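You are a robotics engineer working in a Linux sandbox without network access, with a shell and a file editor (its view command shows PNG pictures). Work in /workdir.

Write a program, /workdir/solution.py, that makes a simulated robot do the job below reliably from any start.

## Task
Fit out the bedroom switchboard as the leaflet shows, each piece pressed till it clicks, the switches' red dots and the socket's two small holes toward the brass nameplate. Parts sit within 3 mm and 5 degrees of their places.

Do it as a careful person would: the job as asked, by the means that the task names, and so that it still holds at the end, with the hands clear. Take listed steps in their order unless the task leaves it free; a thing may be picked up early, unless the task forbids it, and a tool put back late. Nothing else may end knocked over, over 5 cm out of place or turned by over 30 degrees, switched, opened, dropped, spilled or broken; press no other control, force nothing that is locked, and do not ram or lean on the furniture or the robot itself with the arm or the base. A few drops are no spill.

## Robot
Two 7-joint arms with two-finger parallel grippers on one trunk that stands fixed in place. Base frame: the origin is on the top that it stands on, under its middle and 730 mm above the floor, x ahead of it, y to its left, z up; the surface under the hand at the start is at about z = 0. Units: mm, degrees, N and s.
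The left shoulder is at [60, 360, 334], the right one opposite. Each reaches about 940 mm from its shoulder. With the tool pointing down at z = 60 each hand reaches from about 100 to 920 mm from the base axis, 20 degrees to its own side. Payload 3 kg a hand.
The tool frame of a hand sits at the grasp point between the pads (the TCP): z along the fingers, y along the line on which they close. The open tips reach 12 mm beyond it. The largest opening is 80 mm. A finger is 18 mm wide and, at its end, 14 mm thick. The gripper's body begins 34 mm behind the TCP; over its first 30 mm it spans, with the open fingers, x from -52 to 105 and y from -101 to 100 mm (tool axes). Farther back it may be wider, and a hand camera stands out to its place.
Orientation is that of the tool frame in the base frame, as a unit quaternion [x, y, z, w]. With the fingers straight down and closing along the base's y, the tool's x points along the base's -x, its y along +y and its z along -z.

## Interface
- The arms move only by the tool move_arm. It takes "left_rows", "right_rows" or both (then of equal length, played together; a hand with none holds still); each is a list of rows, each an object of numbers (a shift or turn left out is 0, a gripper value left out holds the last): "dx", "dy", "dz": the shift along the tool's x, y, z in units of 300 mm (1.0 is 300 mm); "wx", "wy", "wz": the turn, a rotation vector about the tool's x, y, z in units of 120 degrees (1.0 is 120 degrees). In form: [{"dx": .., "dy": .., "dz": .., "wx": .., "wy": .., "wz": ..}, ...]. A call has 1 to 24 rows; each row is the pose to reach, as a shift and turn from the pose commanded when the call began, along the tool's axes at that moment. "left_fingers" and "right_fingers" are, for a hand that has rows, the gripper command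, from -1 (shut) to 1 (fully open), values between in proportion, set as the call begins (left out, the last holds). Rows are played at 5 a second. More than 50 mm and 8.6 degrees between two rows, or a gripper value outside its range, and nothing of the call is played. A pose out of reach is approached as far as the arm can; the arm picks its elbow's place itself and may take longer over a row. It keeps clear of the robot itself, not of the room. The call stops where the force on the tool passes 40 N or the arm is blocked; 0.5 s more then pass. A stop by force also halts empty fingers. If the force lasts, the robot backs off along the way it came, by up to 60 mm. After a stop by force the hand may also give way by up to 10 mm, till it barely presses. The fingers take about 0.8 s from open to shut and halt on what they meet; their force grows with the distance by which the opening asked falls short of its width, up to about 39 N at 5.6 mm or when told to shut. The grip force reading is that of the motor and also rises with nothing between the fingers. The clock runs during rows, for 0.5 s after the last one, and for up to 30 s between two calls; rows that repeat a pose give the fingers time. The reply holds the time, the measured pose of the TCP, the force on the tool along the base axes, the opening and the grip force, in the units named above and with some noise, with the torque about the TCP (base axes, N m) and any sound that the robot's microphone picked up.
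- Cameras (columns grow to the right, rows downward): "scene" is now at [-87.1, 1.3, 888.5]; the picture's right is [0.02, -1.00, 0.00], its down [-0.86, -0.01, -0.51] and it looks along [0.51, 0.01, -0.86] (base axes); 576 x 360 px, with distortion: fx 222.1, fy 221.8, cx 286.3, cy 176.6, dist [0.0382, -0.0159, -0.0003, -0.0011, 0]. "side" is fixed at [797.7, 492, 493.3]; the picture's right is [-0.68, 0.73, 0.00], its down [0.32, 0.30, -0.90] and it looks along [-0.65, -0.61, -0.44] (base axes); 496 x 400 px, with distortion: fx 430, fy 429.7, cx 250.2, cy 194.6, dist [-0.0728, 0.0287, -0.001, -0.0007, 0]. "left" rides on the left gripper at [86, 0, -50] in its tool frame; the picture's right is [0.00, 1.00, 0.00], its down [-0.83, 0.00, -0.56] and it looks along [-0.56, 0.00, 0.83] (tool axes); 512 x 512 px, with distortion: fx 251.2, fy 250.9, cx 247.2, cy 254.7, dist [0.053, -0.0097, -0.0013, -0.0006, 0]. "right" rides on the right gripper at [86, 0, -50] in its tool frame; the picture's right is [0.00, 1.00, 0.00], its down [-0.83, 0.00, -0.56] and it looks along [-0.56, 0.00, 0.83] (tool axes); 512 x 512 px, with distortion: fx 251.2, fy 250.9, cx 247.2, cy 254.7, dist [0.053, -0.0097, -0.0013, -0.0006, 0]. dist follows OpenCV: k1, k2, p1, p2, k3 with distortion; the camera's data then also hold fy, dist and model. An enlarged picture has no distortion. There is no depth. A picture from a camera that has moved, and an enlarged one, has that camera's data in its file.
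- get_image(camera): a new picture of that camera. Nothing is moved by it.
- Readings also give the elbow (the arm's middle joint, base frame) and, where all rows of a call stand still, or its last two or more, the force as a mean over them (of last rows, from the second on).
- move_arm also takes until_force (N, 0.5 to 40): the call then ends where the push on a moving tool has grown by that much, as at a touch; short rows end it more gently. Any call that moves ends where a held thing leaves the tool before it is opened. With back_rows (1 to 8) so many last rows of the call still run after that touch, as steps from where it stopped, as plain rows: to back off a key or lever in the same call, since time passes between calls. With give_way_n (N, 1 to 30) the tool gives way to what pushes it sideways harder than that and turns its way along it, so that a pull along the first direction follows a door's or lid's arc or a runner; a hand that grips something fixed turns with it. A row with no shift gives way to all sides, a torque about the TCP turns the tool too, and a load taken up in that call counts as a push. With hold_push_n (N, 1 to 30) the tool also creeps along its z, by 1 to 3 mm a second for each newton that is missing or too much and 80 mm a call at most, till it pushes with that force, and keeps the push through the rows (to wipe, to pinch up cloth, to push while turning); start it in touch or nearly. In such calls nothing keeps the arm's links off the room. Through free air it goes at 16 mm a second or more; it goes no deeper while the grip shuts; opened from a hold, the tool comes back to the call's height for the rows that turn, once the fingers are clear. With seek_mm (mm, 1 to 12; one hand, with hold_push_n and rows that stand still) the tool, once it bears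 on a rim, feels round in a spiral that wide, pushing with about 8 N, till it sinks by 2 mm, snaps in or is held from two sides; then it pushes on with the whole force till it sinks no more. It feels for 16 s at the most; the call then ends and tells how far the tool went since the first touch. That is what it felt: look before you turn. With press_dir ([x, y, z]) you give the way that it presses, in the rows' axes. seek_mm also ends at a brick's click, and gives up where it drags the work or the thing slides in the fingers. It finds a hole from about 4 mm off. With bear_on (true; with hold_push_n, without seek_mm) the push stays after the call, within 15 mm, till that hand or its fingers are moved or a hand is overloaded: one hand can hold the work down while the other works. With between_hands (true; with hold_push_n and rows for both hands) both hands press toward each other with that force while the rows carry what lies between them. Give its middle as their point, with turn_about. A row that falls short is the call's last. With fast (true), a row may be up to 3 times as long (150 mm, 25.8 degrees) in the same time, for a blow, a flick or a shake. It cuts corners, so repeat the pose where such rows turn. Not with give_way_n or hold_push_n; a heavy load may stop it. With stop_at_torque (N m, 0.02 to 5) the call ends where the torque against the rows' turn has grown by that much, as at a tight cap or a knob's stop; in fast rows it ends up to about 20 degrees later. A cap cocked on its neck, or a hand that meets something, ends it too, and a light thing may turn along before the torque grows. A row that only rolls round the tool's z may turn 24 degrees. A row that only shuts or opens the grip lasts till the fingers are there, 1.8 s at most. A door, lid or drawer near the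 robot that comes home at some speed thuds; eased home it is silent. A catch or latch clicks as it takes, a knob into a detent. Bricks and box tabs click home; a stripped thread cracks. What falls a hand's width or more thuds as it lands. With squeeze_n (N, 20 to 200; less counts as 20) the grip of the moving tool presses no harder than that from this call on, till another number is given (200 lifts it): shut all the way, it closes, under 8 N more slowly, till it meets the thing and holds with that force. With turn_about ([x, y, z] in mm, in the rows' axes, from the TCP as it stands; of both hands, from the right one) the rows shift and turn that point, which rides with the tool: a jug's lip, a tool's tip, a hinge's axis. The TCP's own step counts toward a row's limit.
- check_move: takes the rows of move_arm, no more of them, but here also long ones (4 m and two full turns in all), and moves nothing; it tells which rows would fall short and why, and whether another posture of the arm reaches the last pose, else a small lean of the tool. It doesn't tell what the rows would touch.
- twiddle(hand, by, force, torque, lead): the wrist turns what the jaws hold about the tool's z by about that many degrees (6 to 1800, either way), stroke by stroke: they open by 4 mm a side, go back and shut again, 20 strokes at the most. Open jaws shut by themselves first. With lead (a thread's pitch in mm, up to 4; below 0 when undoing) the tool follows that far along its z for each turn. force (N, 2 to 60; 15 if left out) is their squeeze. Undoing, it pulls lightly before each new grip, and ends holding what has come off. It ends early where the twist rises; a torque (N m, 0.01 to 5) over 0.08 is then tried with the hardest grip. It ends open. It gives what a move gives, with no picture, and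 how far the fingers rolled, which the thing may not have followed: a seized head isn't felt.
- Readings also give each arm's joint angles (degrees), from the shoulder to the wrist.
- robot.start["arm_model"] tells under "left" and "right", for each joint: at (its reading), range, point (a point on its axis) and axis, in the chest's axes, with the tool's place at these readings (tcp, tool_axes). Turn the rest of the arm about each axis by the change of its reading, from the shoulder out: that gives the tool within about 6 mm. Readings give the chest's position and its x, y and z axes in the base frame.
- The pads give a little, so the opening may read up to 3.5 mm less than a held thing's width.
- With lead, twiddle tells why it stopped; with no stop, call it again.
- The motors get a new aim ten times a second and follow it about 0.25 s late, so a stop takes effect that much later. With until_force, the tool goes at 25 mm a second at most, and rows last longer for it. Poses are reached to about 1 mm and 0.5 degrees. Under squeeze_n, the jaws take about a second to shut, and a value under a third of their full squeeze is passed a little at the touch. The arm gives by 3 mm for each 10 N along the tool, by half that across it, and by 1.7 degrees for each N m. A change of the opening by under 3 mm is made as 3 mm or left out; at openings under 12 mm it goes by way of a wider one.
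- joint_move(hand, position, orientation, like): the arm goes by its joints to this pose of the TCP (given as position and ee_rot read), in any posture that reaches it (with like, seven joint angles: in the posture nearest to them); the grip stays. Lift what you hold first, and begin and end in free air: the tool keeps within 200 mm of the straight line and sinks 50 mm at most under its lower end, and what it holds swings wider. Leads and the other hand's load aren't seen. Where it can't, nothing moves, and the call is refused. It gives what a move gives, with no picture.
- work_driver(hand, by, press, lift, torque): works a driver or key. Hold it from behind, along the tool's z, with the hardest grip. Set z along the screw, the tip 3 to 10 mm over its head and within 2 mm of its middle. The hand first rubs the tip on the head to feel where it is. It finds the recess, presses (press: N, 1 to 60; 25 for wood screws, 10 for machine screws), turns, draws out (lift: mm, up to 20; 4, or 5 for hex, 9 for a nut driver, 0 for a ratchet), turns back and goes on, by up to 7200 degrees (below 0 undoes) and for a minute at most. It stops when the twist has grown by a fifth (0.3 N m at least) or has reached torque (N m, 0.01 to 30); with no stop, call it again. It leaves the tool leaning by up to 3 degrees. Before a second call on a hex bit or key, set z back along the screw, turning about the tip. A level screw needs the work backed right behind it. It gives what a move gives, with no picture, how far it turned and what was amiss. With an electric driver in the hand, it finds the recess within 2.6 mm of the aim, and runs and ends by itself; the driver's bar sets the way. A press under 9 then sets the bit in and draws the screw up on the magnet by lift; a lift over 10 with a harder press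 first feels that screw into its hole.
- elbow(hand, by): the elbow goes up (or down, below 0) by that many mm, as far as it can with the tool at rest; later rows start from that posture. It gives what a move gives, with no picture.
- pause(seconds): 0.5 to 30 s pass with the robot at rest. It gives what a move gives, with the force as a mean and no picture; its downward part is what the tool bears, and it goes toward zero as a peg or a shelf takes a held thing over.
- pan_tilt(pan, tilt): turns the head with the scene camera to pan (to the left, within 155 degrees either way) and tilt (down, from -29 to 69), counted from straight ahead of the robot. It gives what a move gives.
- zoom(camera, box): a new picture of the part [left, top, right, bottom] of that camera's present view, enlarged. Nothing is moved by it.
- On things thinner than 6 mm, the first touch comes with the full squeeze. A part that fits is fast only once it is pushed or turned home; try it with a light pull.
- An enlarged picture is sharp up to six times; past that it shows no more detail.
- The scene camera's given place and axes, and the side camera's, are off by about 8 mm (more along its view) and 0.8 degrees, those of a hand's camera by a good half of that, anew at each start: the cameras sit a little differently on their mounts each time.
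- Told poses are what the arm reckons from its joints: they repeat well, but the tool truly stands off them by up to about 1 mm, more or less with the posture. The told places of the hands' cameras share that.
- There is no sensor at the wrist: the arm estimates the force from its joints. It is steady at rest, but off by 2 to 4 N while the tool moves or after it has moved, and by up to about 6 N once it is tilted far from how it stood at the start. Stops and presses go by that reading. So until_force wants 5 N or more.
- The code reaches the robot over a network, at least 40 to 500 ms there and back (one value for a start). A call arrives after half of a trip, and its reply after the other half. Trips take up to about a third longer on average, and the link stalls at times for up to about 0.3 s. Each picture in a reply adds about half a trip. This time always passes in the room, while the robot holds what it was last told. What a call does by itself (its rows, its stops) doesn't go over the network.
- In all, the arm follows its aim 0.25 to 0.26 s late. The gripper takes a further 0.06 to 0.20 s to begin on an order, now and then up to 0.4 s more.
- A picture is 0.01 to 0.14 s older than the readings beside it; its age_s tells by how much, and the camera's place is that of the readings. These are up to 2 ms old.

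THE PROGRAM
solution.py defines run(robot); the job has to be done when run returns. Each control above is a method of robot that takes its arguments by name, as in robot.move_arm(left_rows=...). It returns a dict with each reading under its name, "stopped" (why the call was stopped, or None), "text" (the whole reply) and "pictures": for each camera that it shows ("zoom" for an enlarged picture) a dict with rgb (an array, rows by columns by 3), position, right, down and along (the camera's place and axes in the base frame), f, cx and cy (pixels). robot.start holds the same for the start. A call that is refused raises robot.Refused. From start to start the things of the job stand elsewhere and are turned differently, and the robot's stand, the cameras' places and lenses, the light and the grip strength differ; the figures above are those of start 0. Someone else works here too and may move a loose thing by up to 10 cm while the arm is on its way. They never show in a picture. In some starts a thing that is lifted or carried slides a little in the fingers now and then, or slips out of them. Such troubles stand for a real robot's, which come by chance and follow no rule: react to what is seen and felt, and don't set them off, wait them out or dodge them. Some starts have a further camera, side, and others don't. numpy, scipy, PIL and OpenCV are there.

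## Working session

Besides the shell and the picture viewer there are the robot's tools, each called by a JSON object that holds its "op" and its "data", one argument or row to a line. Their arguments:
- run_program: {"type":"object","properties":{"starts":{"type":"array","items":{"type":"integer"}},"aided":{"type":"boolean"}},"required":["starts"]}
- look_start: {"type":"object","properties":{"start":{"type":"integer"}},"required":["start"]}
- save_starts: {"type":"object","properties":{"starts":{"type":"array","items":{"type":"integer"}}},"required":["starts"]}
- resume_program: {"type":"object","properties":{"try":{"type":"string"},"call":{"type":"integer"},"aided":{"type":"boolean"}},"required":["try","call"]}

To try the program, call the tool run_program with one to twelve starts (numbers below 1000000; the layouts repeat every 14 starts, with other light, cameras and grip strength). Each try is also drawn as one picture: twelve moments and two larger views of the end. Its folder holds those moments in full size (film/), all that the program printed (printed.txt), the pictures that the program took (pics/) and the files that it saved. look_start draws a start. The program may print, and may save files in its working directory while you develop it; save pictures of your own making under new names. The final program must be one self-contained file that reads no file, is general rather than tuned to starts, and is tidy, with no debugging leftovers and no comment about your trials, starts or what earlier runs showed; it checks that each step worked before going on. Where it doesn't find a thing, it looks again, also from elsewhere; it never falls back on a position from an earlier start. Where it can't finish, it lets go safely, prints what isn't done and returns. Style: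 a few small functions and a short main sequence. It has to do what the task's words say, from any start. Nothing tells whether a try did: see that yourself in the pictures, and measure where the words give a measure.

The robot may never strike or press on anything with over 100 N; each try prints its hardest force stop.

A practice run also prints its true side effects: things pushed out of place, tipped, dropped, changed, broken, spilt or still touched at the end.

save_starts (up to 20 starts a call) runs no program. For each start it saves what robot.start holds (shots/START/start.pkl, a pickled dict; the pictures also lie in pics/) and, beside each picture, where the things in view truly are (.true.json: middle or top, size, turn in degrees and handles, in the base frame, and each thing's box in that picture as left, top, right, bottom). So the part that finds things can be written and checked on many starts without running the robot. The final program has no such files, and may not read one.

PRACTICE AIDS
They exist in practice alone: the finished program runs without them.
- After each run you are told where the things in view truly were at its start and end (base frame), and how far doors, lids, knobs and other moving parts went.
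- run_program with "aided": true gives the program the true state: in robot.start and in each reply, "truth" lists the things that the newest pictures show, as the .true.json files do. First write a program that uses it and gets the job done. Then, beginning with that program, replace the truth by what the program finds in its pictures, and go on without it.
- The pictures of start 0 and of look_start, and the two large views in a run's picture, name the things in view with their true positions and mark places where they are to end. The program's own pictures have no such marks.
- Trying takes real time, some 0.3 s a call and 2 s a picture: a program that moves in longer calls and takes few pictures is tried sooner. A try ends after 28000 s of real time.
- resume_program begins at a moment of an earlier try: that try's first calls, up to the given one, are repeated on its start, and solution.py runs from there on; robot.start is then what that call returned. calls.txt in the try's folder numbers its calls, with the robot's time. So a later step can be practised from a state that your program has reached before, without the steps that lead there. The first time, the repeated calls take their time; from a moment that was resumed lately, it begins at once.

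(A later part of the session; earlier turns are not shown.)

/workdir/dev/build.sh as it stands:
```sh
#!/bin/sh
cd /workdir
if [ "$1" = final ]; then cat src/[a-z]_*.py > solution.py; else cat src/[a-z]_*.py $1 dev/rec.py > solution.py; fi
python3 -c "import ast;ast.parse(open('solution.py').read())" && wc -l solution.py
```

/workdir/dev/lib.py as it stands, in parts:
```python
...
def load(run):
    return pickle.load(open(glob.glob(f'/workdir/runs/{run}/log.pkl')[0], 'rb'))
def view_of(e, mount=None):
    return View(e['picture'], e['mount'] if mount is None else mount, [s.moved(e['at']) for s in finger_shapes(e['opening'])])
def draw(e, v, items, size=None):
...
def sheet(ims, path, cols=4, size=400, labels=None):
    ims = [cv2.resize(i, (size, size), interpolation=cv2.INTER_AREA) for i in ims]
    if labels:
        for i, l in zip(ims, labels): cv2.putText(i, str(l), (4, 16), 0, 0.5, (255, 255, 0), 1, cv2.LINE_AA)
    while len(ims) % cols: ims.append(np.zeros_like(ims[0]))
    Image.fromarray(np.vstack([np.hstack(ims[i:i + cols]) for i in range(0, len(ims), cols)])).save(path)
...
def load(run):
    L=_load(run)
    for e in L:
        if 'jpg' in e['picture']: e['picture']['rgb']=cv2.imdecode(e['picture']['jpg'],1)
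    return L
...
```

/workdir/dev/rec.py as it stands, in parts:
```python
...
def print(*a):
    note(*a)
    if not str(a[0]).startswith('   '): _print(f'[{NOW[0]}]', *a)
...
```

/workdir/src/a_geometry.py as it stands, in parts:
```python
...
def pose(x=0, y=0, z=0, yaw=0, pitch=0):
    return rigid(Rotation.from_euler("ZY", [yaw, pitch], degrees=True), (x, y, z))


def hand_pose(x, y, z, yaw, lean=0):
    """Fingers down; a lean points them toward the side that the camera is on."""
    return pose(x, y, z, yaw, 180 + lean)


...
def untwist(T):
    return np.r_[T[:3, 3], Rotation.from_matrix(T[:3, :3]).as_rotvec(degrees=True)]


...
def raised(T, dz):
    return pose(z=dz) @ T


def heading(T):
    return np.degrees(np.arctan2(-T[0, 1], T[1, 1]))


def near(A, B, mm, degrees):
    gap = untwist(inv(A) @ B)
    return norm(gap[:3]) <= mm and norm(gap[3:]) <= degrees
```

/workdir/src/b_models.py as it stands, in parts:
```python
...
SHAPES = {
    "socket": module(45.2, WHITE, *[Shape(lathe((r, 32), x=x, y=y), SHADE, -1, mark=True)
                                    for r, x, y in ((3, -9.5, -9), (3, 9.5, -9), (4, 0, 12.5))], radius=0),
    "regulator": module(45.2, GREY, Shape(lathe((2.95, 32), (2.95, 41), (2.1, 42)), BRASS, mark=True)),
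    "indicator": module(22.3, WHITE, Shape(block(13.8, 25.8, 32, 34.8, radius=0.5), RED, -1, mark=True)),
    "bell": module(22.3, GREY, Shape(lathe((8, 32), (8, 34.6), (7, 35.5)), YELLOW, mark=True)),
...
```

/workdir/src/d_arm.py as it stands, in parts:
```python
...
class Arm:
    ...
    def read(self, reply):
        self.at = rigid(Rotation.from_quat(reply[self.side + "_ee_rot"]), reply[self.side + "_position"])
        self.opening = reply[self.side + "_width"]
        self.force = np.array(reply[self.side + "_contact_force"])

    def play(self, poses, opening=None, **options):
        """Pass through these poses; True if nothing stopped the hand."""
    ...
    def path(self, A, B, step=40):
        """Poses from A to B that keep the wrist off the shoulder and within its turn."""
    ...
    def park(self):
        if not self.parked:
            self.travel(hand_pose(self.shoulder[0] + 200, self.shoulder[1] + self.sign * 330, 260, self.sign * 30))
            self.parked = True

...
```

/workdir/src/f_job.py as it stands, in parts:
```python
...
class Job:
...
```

```bash
cd /workdir && python3 - <<'E'
exec(open('/workdir/dev/lib.py').read())
ims=[];lab=[]
for r in ('010_start0','010_start1','010_start6','010_start10'):
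    L=load(r); n=0
    for i,e in enumerate(L):
        fs=[f for f in e['fits'] if f['name']=='frame']
        if fs and e['side']=='right' and n<2:
            n+=1
            print(r,i,e['why'],[(round(float(f['sure']),2),f['guess'][:3,3].round().tolist(),round(heading(f['guess'])),f['T'][:3,3].round().tolist(),round(heading(f['T']))) for f in fs])
            ims.append(draw(e,view_of(e),[(SHAPES['frame'],fs[0]['guess'])])); lab.append(f'{r} {i}')
sheet(ims,'/workdir/pics/a.png',4,480,lab)
E
```

```text
010_start0 19 survey/lookout [(0.78, [280.0, -316.0, 16.0], 8, [282.0, -317.0, 19.0], 5), (0.34, [318.0, -310.0, 16.0], 12, [319.0, -313.0, 15.0], 5), (0.4, [240.0, -318.0, 16.0], 8, [240.0, -320.0, 15.0], 5)]
010_start0 20 survey/search [(0.53, [282.0, -317.0, 19.0], 5, [283.0, -316.0, 20.0], 5)]
010_start1 20 survey/lookout [(0.4, [293.0, -242.0, 16.0], 12, [297.0, -244.0, 17.0], 8), (0.41, [336.0, -238.0, 16.0], 12, [341.0, -237.0, 17.0], 13), (0.25, [731.0, -236.0, 16.0], 88, [729.0, -234.0, 15.0], 94), (0.38, [257.0, -250.0, 16.0], 12, [257.0, -249.0, 15.0], 12)]
010_start1 26 survey/lookout [(0.4, [292.0, -243.0, 16.0], 12, [297.0, -244.0, 17.0], 7), (0.34, [335.0, -238.0, 16.0], 12, [334.0, -238.0, 16.0], 13), (0.33, [728.0, -243.0, 16.0], 92, [725.0, -244.0, 13.0], 90), (0.38, [256.0, -250.0, 16.0], 12, [256.0, -249.0, 15.0], 12), (0.55, [599.0, 19.0, -0.0], 92, [602.0, 19.0, 2.0], 89)]
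010_start6 19 survey/lookout [(0.59, [289.0, -396.0, 16.0], 4, [289.0, -398.0, 15.0], 9), (0.56, [333.0, -392.0, 16.0], 4, [332.0, -391.0, 15.0], 9)]
010_start6 20 survey/search [(0.43, [289.0, -398.0, 15.0], 9, [289.0, -397.0, 14.0], 9)]
010_start10 18 survey/lookout [(0.45, [308.0, -254.0, 16.0], 172, [310.0, -252.0, 17.0], 172), (0.45, [364.0, -263.0, 16.0], 172, [364.0, -262.0, 16.0], 175), (0.21, [298.0, -433.0, 16.0], 168, [297.0, -431.0, 14.0], 172)]
010_start10 24 survey/lookout [(0.55, [308.0, -253.0, 16.0], 172, [311.0, -252.0, 17.0], 172), (0.43, [364.0, -262.0, 16.0], 172, [365.0, -259.0, 17.0], 172), (0.19, [298.0, -433.0, 16.0], 168, [299.0, -431.0, 12.0], 172)]
```

View /workdir/pics/a.png

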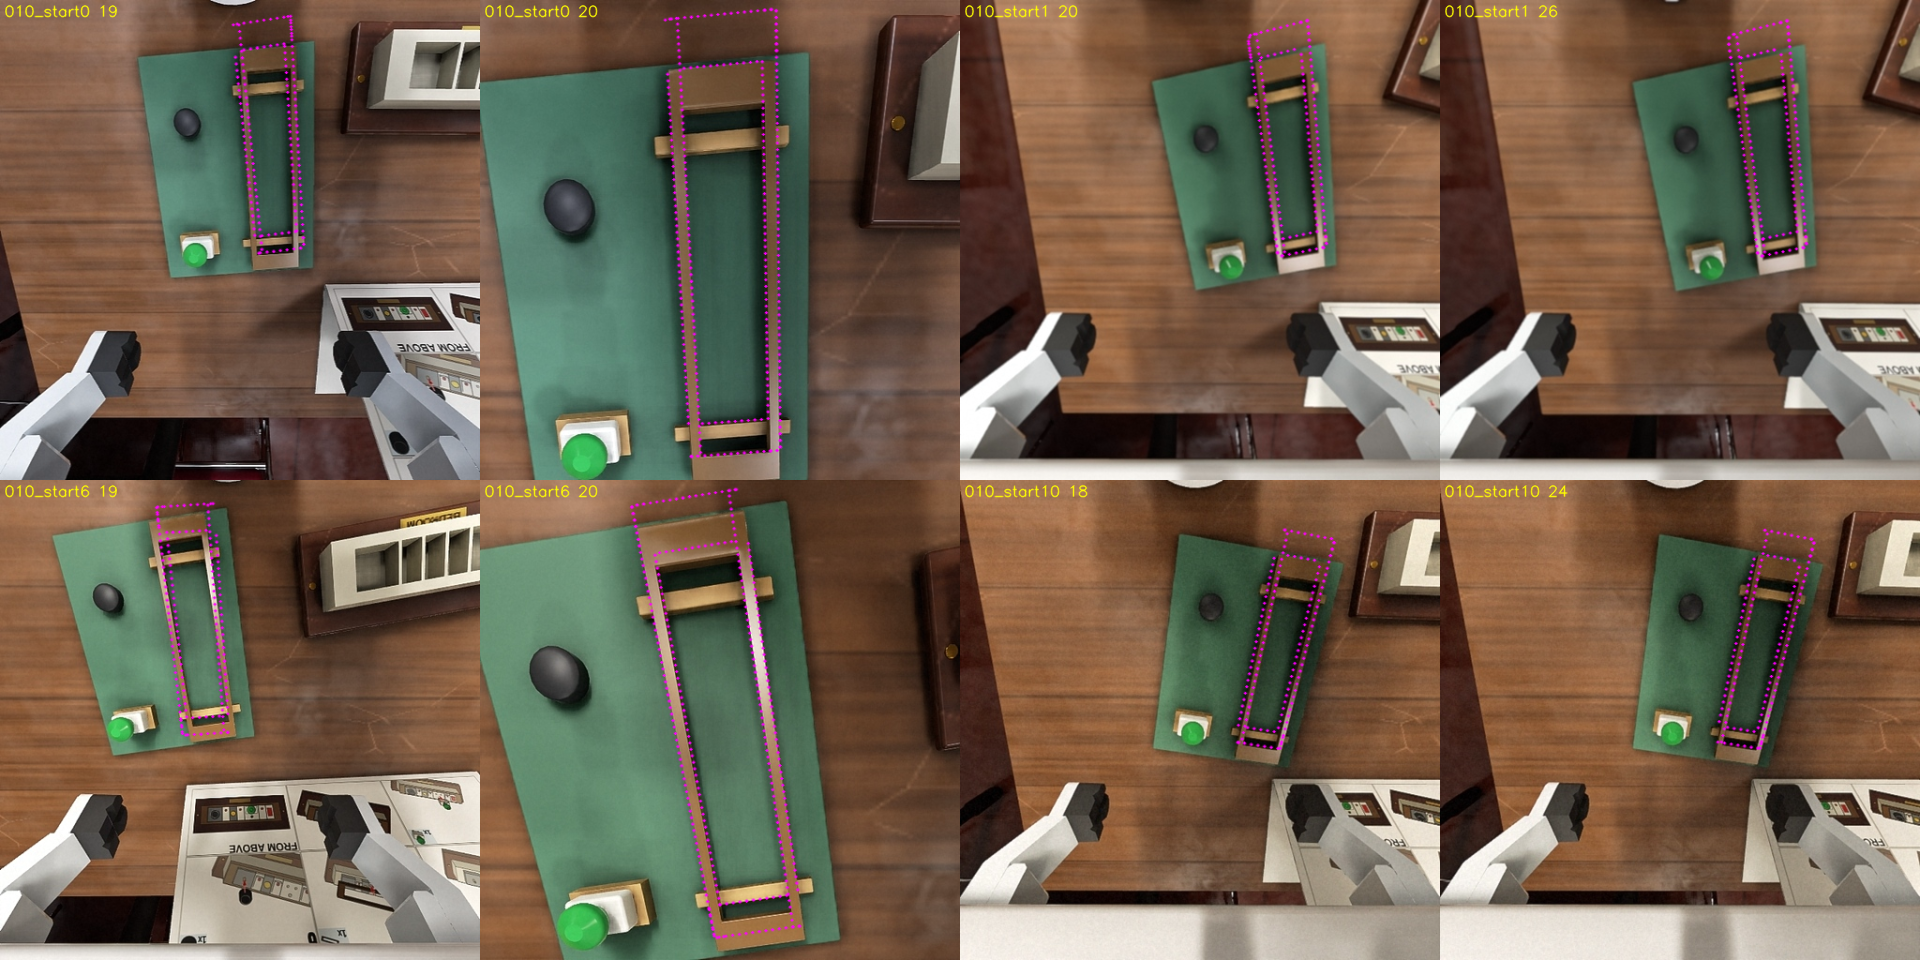

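```bash
cd /workdir && nproc && cat dev/plan_test.py && python3 - <<'E'
import pickle, numpy as np
s=pickle.load(open('/workdir/shots/1/start.pkl','rb'))
print(s.keys()); 
for k,v in s['arm_model']['right'].items(): print(k, np.round(v,2).tolist())
print(s['right_joint angles'])
E
```

```text
2
exec(open('/workdir/dev/lib.py').read())
import json
class R: pass
for s in (eval(sys.argv[1]) if len(sys.argv)>1 else range(14)):
    r=R(); r.start=pickle.load(open(f'shots/{s}/start.pkl','rb')); job=Job(r)
    things={}
    for f in glob.glob(f'shots/{s}/pics/*.true.json'):
        d=json.load(open(f)); d=d if isinstance(d,list) else d.get('things',d)
        for t in d: things[t['name'],tuple(t['centre'])]=t
    for t in things.values():
        T=pose(*t['centre'][:2],t['foot_top_z'][0],t['yaw']); k=NAMES.get(t['name'])
        if k=='board': job.board=T
        elif k: job.loose.append(Piece(k,T))
        elif t['name'] in('module board','cover board'): job.ground=relief(job.ground,[Shape(block(*t['size'][:2],0,8),MAT)],T)
    line=f'{s} n={len(job.loose)}:'; t0=time.time()
    while job.done<10:
        try: piece,grip,place=job.next_move()
        except Setback as e:
            line+=f' FAIL({e})'; job.loose=[p for p in job.loose if p.kind!=STEPS[job.done][0]]; job.done+=1; continue
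        W=piece.pose@grip.tool; lean=np.degrees(np.arcsin(W[2,0]))
        line+=f" {piece.kind[:3]}{'' if place.is_seat else '~'}:{grip.arm.side[0].upper()}{'n' if grip.width<25 else ''}{heading(W):.0f}/{lean:.0f}"+(f"x{grip.tool[0,3]:.0f}" if piece.kind=='frame' else '')+f">{heading(place.pose@grip.tool):.0f}"
        if place.is_seat: job.loose.remove(piece); job.done+=1
        else: piece.pose=place.pose
    print(line,f'{time.time()-t0:.0f}s',flush=True)
dict_keys(['stopped', 'text', 'time', 'left_position', 'left_ee_rot', 'left_contact_force', 'left_moment', 'left_width', 'left_finger_force', 'left_joint angles', 'left_elbow', 'right_position', 'right_ee_rot', 'right_contact_force', 'right_moment', 'right_width', 'right_finger_force', 'right_joint angles', 'right_elbow', 'chest position', 'chest axes', 'pictures', 'arm_model'])
at [15.29, -9.73, 5.39, 127.8, 1.04, 61.84, 20.24]
range [[-164.0, 164.0], [-99.0, 99.0], [-164.0, 164.0], [6.0, 174.0], [-164.0, 164.0], [-33.0, 179.0], [-209.0, 119.0]]
point [[60.0, -360.0, 0.0], [60.0, -360.0, 0.0], [8.5, -374.1, 311.5], [84.6, -345.3, 325.4], [438.6, -214.0, 217.2], [438.6, -214.0, 217.2], [521.3, -183.7, 110.2]]
axis [[0.0, 0.0, 1.0], [-0.26, 0.96, 0.0], [-0.16, -0.04, 0.99], [-0.35, 0.94, -0.02], [0.83, 0.3, -0.47], [-0.34, 0.94, 0.0], [0.0, 0.0, -1.0]]Traceback (most recent call last):
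  File "<stdin>", line 4, in <module>
    return _wrapfunc(a, 'round', decimals=decimals, out=out)
    return _wrapit(obj, method, *args, **kwds)
    result = getattr(arr, method)(*args, **kwds)
numpy._core._exceptions._UFuncOutputCastingError: Cannot cast ufunc 'multiply' output from dtype('float64') to dtype('bool') with casting rule 'same_kind'
```

```bash
cd /workdir && cat > dev/k1.py <<'E'

def run(robot):
    job = Job(robot); L, R = job.arms
    last = [None]
    mv = robot.move_arm
    class P:
        start, Refused = robot.start, robot.Refused
        def move_arm(s, **k):
            last[0] = out = mv(**k); return out
    R.robot = P()
    for arm in job.arms: arm.play(arm.path(arm.aim, raised(arm.aim, 50)))
    L.park(); R.park()
    def show(A, B):
        poses = R.path(A, B)
        for k in range(0, len(poses), 4):
            ok = R.play(poses[k:k + 4]); o = last[0]
            print(R.aim[:3, 3], R.at[:3, 3], np.array(o['right_joint angles']).round(), '' if near(R.at, R.aim, 6, 3) else o['text'][:0] + 'SHORT')
            if not near(R.at, R.aim, 30, 10): print(o['text'][:600]); return False
        return True
    B = hand_pose(206, 304, 135, -174, -30)
    if show(R.aim, B):
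        C = hand_pose(341, -6, 135, 77, -30)
        show(B, C); show(C, hand_pose(260, -690, 260, -30))
E
dev/build.sh dev/k1.py
```

```text
1045 solution.py
```

{"op": "run_program", "data": {
  "starts": [1],
  "aided": true
}}

```text
start 1: the program ran to its end; ended at 36 s after 22 calls; force stops 0; side effects: none; picture: runs/011_start1/film.png
truly, at the start (base frame, mm): empty switchboard middle [209.0, 20.0, 26.0], turned -103.0 degrees; indicator module middle [373.0, 359.0, 26.0], turned -85.0 degrees; bell module middle [207.0, 304.0, 26.0], turned -85.0 degrees; socket module middle [287.0, 362.0, 24.0], turned -85.0 degrees; regulator module middle [296.0, 262.0, 29.0], turned -85.0 degrees; switch module middle [201.0, 374.0, 27.0], turned -85.0 degrees; switch module middle [213.0, 235.0, 27.0], turned 95.0 degrees; switch module middle [380.0, 279.0, 27.0], turned -85.0 degrees; cover frame middle [317.0, -238.0, 21.0], turned 11.0 degrees; fan knob middle [277.0, -343.0, 17.0], turned -79.0 degrees; night light middle [419.0, -315.0, 45.0], turned -79.0 degrees; switchboard leaflet middle [596.0, 38.0, 133.0], turned -91.0 degrees; cover board middle [326.0, -283.0, 13.0], turned -79.0 degrees; module board middle [292.0, 312.0, 4.0], turned -85.0 degrees
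truly, at the end (base frame, mm): empty switchboard middle [209.0, 20.0, 26.0], turned -103.0 degrees; indicator module middle [373.0, 359.0, 26.0], turned -85.0 degrees; bell module middle [207.0, 304.0, 26.0], turned -85.0 degrees; socket module middle [287.0, 362.0, 24.0], turned -85.0 degrees; regulator module middle [296.0, 262.0, 29.0], turned -85.0 degrees; switch module middle [201.0, 374.0, 27.0], turned -85.0 degrees; switch module middle [213.0, 235.0, 27.0], turned 95.0 degrees; switch module middle [380.0, 279.0, 27.0], turned -85.0 degrees; cover frame middle [317.0, -238.0, 21.0], turned 11.0 degrees; fan knob middle [277.0, -343.0, 17.0], turned -79.0 degrees; night light middle [419.0, -315.0, 45.0], turned -79.0 degrees
[5] [ 284.  -598.9  244.1] [ 283.7 -597.8  243.4] [-15. -41. -37. 165. -27.  50. -25.] 
[6] [ 362.7 -502.3  228.4] [ 362.8 -501.9  228. ] [  3. -37. -35. 167. -22.  42. -36.] 
[7] [ 403.1 -351.1  216.5] [ 403.  -350.4  216.5] [ 23. -32. -29. 169. -14.  34. -37.] 
[8] [ 373.1 -197.3  205.4] [ 372.8 -196.7  205.4] [ 46. -28. -24. 170.  -6.  26. -36.] 
[9] [286.7 -80.4 190.5] [286.7 -80.1 190.1] [ 71. -24. -25. 170.   5.  19. -48.] 
[10] [223.1 -11.4 174.7] [222.8 -11.4 173.9] [101. -17. -42. 165.  19.  18. -75.] 
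[11] [216.2 114.7 158.8] [217.  115.4 159. ] [ 124.   15.  -57.  136.   57.   45. -122.] 
[12] [209.4 240.9 142.9] [209.9 240.8 142.3] [  94.   34.  -28.  104.   48.   64. -132.] 
[13] [206. 304. 135.] [206.2 304.6 134.7] [  54.   46.   23.   83.   12.   66. -120.] 
[14] [239.8 226.5 135. ] [240.9 226.8 135.2] [  45.   30.   24.  112.   27.   45. -113.] 
[15] [273.5 149.  135. ] [274.2 149.  134.8] [  38.   19.   26.  131.   46.   28. -109.] 
[16] [307.2  71.5 135. ] [308.4  71.1 135. ] [  32.   11.   30.  143.   71.   16. -111.] 
[17] [341.  -6. 135.] [341.3  -6.  134.4] [  29.    7.   30.  147.  101.    7. -119.] 
[18] [ 376.2 -134.9  164.9] [ 376.5 -135.2  165. ] [ 21. -10.  25. 164.  71.   6. -74.] 
[19] [ 423.1 -282.4  189.1] [ 423.4 -283.   188.7] [ -4. -20.  22. 168.  40.  18. -50.] 
[20] [ 407. -437.  208.] [ 406.6 -437.   207.8] [-23. -26.  13. 169.  25.  28. -47.] 
[21] [ 326.3 -568.9  230.5] [ 326.  -568.9  230.1] [-45. -32.   7. 168.  13.  39. -44.] 
[22] [ 260. -690.  260.] [ 259.9 -689.8  259.4] [-62. -23.   4. 154.   2.  49. -30.] 
[22] views 0 sim 36s real 54s cpu 1s
```

```bash
cd /workdir && python3 - <<'E'
import numpy as np
a=np.hypot(316,82.5); b=np.hypot(384,82.5); oa=np.degrees(np.arctan2(82.5,316)); ob=np.degrees(np.arctan2(82.5,384))
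for z in (-110,-60,10,120):
    row=[]
    for r in (222,260,300,350,400,450,500,550,600,650,680):
        d=np.hypot(r,z); 
        at_wrist=np.degrees(np.arccos((b*b+d*d-a*a)/(2*b*d)))
        down=at_wrist-np.degrees(np.arctan2(z,r))   # elbow->wrist line below horizontal
        row.append(round(90-down-ob+0)); 
    print(z,row)
# check with start reading: wrist (438.6,-214,217.2)
r=np.hypot(378.6,146);z=217.2;d=np.hypot(r,z);print(90-(np.degrees(np.arccos((b*b+d*d-a*a)/(2*b*d)))-np.degrees(np.arctan2(z,r))), ob)
E
cat > dev/k2.py <<'E'

def run(robot):
    job = Job(robot); L, R = job.arms
    last = [None]
    mv = robot.move_arm
    class P:
        start, Refused = robot.start, robot.Refused
        def move_arm(s, **k):
            last[0] = out = mv(**k); return out
    R.robot = P()
    for arm in job.arms: arm.play(arm.path(arm.aim, raised(arm.aim, 50)))
    L.park(); R.park()
    A = R.aim
    poses = [pose(y=-40 * k) @ A for k in range(1, 16)]
    rows = [dict(zip(("dx", "dy", "dz", "wx", "wy", "wz"), (untwist(inv(A) @ T) / np.repeat([300, 120], 3)).tolist())) for T in poses]
    o = robot.check_move(right_rows=rows); print(list(o), o['text'][:700])
    o = robot.check_move(right_rows=rows[:3]); print(list(o), o['text'][:700])
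    R.play(poses); print(R.aim[:3, 3], R.at[:3, 3], list(last[0]), last[0]['text'][:500])
    R.play([pose(y=40) @ R.aim]); print(R.aim[:3, 3], R.at[:3, 3], last[0]['text'][:300])
    o = robot.joint_move(hand='right', position=A[:3, 3].tolist(), orientation=Rotation.from_matrix(A[:3, :3]).as_quat().tolist(), like=[-60, -20, 0, 150, 0, 50, -30])
    print(o['text'][:900])
E
dev/build.sh dev/k2.py
```

```text
-110 [-4, 0, 4, 10, 15, 20, 26, 32, 39, 47, 53]
-60 [7, 9, 13, 17, 21, 26, 31, 36, 42, 50, 56]
10 [24, 24, 26, 28, 31, 34, 38, 43, 49, 56, 61]
120 [50, 48, 46, 46, 47, 49, 52, 56, 61, 67, 73]
74.01337396220364 12.12532297409276
1043 solution.py
```

{"op": "run_program", "data": {
  "starts": [1],
  "aided": true
}}

```text
start 1: the program ran to its end; ended at 18 s after 9 calls; force stops 0; side effects: none; picture: runs/012_start1/film.png
truly, at the start (base frame, mm): empty switchboard middle [209.0, 20.0, 26.0], turned -103.0 degrees; indicator module middle [373.0, 359.0, 26.0], turned -85.0 degrees; bell module middle [207.0, 304.0, 26.0], turned -85.0 degrees; socket module middle [287.0, 362.0, 24.0], turned -85.0 degrees; regulator module middle [296.0, 262.0, 29.0], turned -85.0 degrees; switch module middle [201.0, 374.0, 27.0], turned -85.0 degrees; switch module middle [213.0, 235.0, 27.0], turned 95.0 degrees; switch module middle [380.0, 279.0, 27.0], turned -85.0 degrees; cover frame middle [317.0, -238.0, 21.0], turned 11.0 degrees; fan knob middle [277.0, -343.0, 17.0], turned -79.0 degrees; night light middle [419.0, -315.0, 45.0], turned -79.0 degrees; switchboard leaflet middle [596.0, 38.0, 133.0], turned -91.0 degrees; cover board middle [326.0, -283.0, 13.0], turned -79.0 degrees; module board middle [292.0, 312.0, 4.0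], turned -85.0 degrees
truly, at the end (base frame, mm): empty switchboard middle [209.0, 20.0, 26.0], turned -103.0 degrees; indicator module middle [373.0, 359.0, 26.0], turned -85.0 degrees; bell module middle [207.0, 304.0, 26.0], turned -85.0 degrees; socket module middle [287.0, 362.0, 24.0], turned -85.0 degrees; regulator module middle [296.0, 262.0, 29.0], turned -85.0 degrees; switch module middle [201.0, 374.0, 27.0], turned -85.0 degrees; switch module middle [213.0, 235.0, 27.0], turned 95.0 degrees; switch module middle [380.0, 279.0, 27.0], turned -85.0 degrees; cover frame middle [317.0, -238.0, 21.0], turned 11.0 degrees; fan knob middle [277.0, -343.0, 17.0], turned -79.0 degrees; night light middle [419.0, -315.0, 45.0], turned -79.0 degrees
[5] ['stopped', 'text', 'right hand would fall short', 'truth', 'pictures'] right hand would fall short: row 12, 13, 14, 15 (row 12: the arm is stretched; short by 40.0 mm and 0.0 degrees; no clear posture reaches the last pose from here)
[6] ['stopped', 'text', 'every row is in reach', 'truth', 'pictures'] every row is in reach
[7] [  259.8 -1290.    260. ] [  259.1 -1129.3   259. ] ['stopped', 'text', 'time', 'left_position', 'left_ee_rot', 'left_contact_force', 'left_moment', 'left_width', 'left_finger_force', 'left_joint angles', 'left_elbow', 'right_position', 'right_ee_rot', 'right_contact_force', 'right_moment', 'right_width', 'right_finger_force', 'right_joint angles', 'right_elbow', 'right hand out of reach, approached as far as the arm can', "right joints allow a turn about the tool's z of", 'chest position', 'chest axes', 'truth', 'pictures'] time: 13.4
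left_position: [259.2, 690.0, 259.7]
left_ee_rot: [-0.258, 0.966, -0.002, 0.0]
left_contact_force: [1.2, -1.3, -0.9]
left_moment: [0.28, -0.01, -0.02]
left_width: 80.0
left_finger_force: 0.1
left_joint angles: [-28.4, -26.2, -31.1, 153.3, -16.9, 50.8, -16.0]
left_elbow: [-27.1, 361.0, 649.1]
right_position: [259.1, -1129.3, 259.0]
right_ee_rot: [0.259, 0.966, 0.0, 0.001]
right_contact_force: [0.7, -1.3, 1.1]
right_moment: [0.31, 0.01, 0.06]
right_width: 80.0
right_finger_force: 0.2
ri
[8] [  259.8 -1250.    260. ] [  258.9 -1089.5   258.4] time: 14.7
left_position: [259.2, 690.0, 259.9]
left_ee_rot: [-0.258, 0.966, -0.001, 0.0]
left_contact_force: [1.6, -2.2, -0.9]
left_moment: [0.47, 0.03, -0.03]
left_width: 80.0
left_finger_force: 0.1
left_joint angles: [-28.4, -26.2, -31.1, 153.3, -16.9, 50.8, -16.0]
left_elbow: [-27.1, 361.0, 649.
[9] time: 18.0
left_position: [259.2, 690.0, 259.8]
left_ee_rot: [-0.258, 0.966, -0.002, 0.0]
left_contact_force: [1.7, -1.8, -1.3]
left_moment: [0.43, 0.03, -0.03]
left_width: 80.0
left_finger_force: 0.1
left_joint angles: [-28.3, -26.2, -31.1, 153.3, -16.9, 50.9, -16.0]
left_elbow: [-27.1, 361.0, 649.1]
right_position: [259.5, -689.7, 259.7]
right_ee_rot: [0.26, 0.966, -0.001, -0.001]
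right_contact_force: [1.2, 0.3, 1.3]
right_moment: [0.17, 0.05, 0.22]
right_width: 80.0
right_finger_force: 0.1
right_joint angles: [-59.3, -22.6, 0.6, 153.8, 0.1, 48.9, -28.7]
right_elbow: [37.2, -320.1, 657.0]
chest position: [-0.2, 0.1, 334.1]
chest axes: [[1.0, 0.0, 0.0], [0.0, 1.0, 0.0], [0.0, 0.0, 1.0]]
[9] views 0 sim 18s real 27s cpu 1s
```

```bash
cd /workdir && python3 dev/plan_test.py
```

```text
0 n=10: soc:R-0/-0>-1 reg:L-90/-0>-91 ind:L-90/-0>-91 bel~:R90/-0>89 bel:L-91/-0>-91 swi:L-90/-0>-91 swi~:R90/-0>-1 swi:L-1/-0>-91 swi~:Rn-180/-15>179 swi:L-91/-0>-91 fra:L4/-0x-0>-91 kno:R-26/30>59 lig:R4/-0>-1 2s
1 n=10: soc:R95/-0>77 reg:R5/-0>-13 ind:L-85/7>-103 bel~:Rn-175/-30>167 bel:L-103/-0>-103 swi:L-85/-0>-103 swi~:Rn-175/-15>77 swi:L-13/-0>-103 swi~:Ln5/45>-13 swi:L-103/-0>-103 fra:L11/-0x-0>-103 kno:L-169/-0>-133 lig:L11/-0>-13 2s
2 n=10: soc:R-2/-0>-9 reg:R-2/-0>-9 ind:R88/-0>81 bel~:Rn178/-30>171 bel:L-99/-0>-99 swi:L-92/-0>-99 swi~:Rn178/-15>81 swi:L-9/-0>-99 swi~:Ln-2/45>-9 swi:L-99/-0>-99 fra:L-3/-0x-0>-99 kno:L-33/-0>111 lig:R-3/-0>-9 2s
3 n=10: soc:R1/-0>11 reg:L-89/7>-79 ind:L-89/-0>-79 bel~:R91/-0>-169 bel:L11/-0>-79 swi:L-89/-0>-79 swi:L-89/15>101 swi~:Rn-179/-23>101 swi:L-169/-0>-79 fra:L8/-0x-0>-79 kno:R-22/22>71 lig:R8/-0>11 2s
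4 n=10: soc:R-0/-0>-1 reg:L0/7>-1 ind:L-90/-0>-91 bel~:Rn-180/-7>179 bel:L-91/-0>-91 swi:L-90/-0>-91 swi~:R90/-0>-1 swi:L-1/-0>-91 swi~:Rn-180/-30>179 swi:L-91/-0>-91 fra:L-2/-0x-0>-91 kno:R-32/30>59 lig:R-2/-0>-1 2s
5 n=10: soc:R4/-0>-0 reg:L-86/7>-90 ind:L-86/-0>-90 bel~:R94/-0>90 bel:L-90/-0>-90 swi:L-86/-0>-90 swi~:R94/-0>0 swi:L0/-0>-90 swi~:Ln4/45>0 swi:L-90/-0>-90 fra:L-8/-0x-0>-90 kno:R-38/30>60 lig:R-8/-0>-0 2s
6 n=10: soc:R99/7>100 reg:L-81/-0>-80 ind:L-81/-0>-80 bel:L-81/22>-80 swi:L-81/-0>-80 swi:L-81/7>100 swi~:R99/-30>-170 swi:L-170/-0>100 fra:R8/22x5>100 kno:R-52/30>70 lig:R8/-7>-170 1s
7 n=10: soc:R-0/-0>9 reg:L-90/-0>-81 ind:L-90/-0>-81 bel~:R90/-0>99 bel:L-81/-0>-81 swi:L-90/-0>-81 swi:L-90/15>99 swi~:Rn-180/-15>-171 swi:L-81/-0>-81 fra:L-5/-0x-0>-81 kno:R-5/30>69 lig:R-5/-0>9 2s
8 n=10: soc:R-1/-0>1 reg:L-91/15>-89 ind:L-91/-0>-89 bel~:Rn179/-15>-179 bel:L-89/-0>-89 swi:L-91/-0>-89 swi~:R89/-0>1 swi:L1/-0>-89 swi~:Rn179/-30>-179 swi:L-89/-0>-89 fra:L-15/-0x-0>-89 kno:R-15/30>61 lig:R-15/-0>1 2s
9 n=10: soc:R-0/-0>-3 reg:L-90/-0>-93 ind:L-90/-0>-93 bel~:R90/-0>87 bel:L-93/-0>-93 swi:L-90/-0>-93 swi~:R90/-0>-3 swi:L-3/-0>-93 swi~:Rn-180/-15>177 swi:L-93/-0>-93 fra:L2/-0x-0>-93 kno:R-28/30>57 lig:R2/-0>-3 2s
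10 n=10: soc:R-172/-0>179 reg:R98/7>89 ind:R98/-0>89 bel~:Ln8/45>-1 bel:L-91/-0>-91 swi:L-82/-0>-91 swi~:R98/-0>179 swi:L179/-0>-91 swi~:Ln8/52>-1 swi:L-91/-0>-91 fra:L-8/-0x-0>-91 kno:L172/-0>-121 lig:R-8/-0>-1 2s
11 n=10: soc:R-4/-0>-2 reg:L-4/15>-2 ind:L-94/-0>-92 bel~:Rn176/-15>88 bel:L178/-0>-92 swi:L-94/-0>-92 swi~:R86/-0>-2 swi:L-2/-0>-92 swi~:Rn176/-30>88 swi:L178/-0>-92 fra:L9/-0x-0>-92 kno:R-51/30>58 lig:R9/-0>-2 2s
12 n=10: soc:R-2/-0>-5 reg:R-2/-0>-5 ind:R88/-0>85 bel~:Rn178/-30>175 bel:L-95/-0>-95 swi:L-92/-0>-95 swi~:Rn178/-7>85 swi:R175/-0>85 swi~:Ln-2/45>-5 swi:L-95/-0>-95 fra:L-6/-0x-0>-95 kno:L-156/-7>-125 lig:L-6/-0>-5 2s
13 n=10: soc:R94/-0>79 reg:R4/-0>-11 ind:L-86/7>-101 bel~:Rn-176/-30>169 bel:L-101/-0>-101 swi:L-86/-0>-101 swi~:Rn-176/-15>79 swi:R169/-0>79 swi~:Ln4/45>-11 swi:L-101/-0>-101 fra:L1/-0x-0>-101 kno:L-179/-0>-131 lig:L1/-0>-11 2s
```

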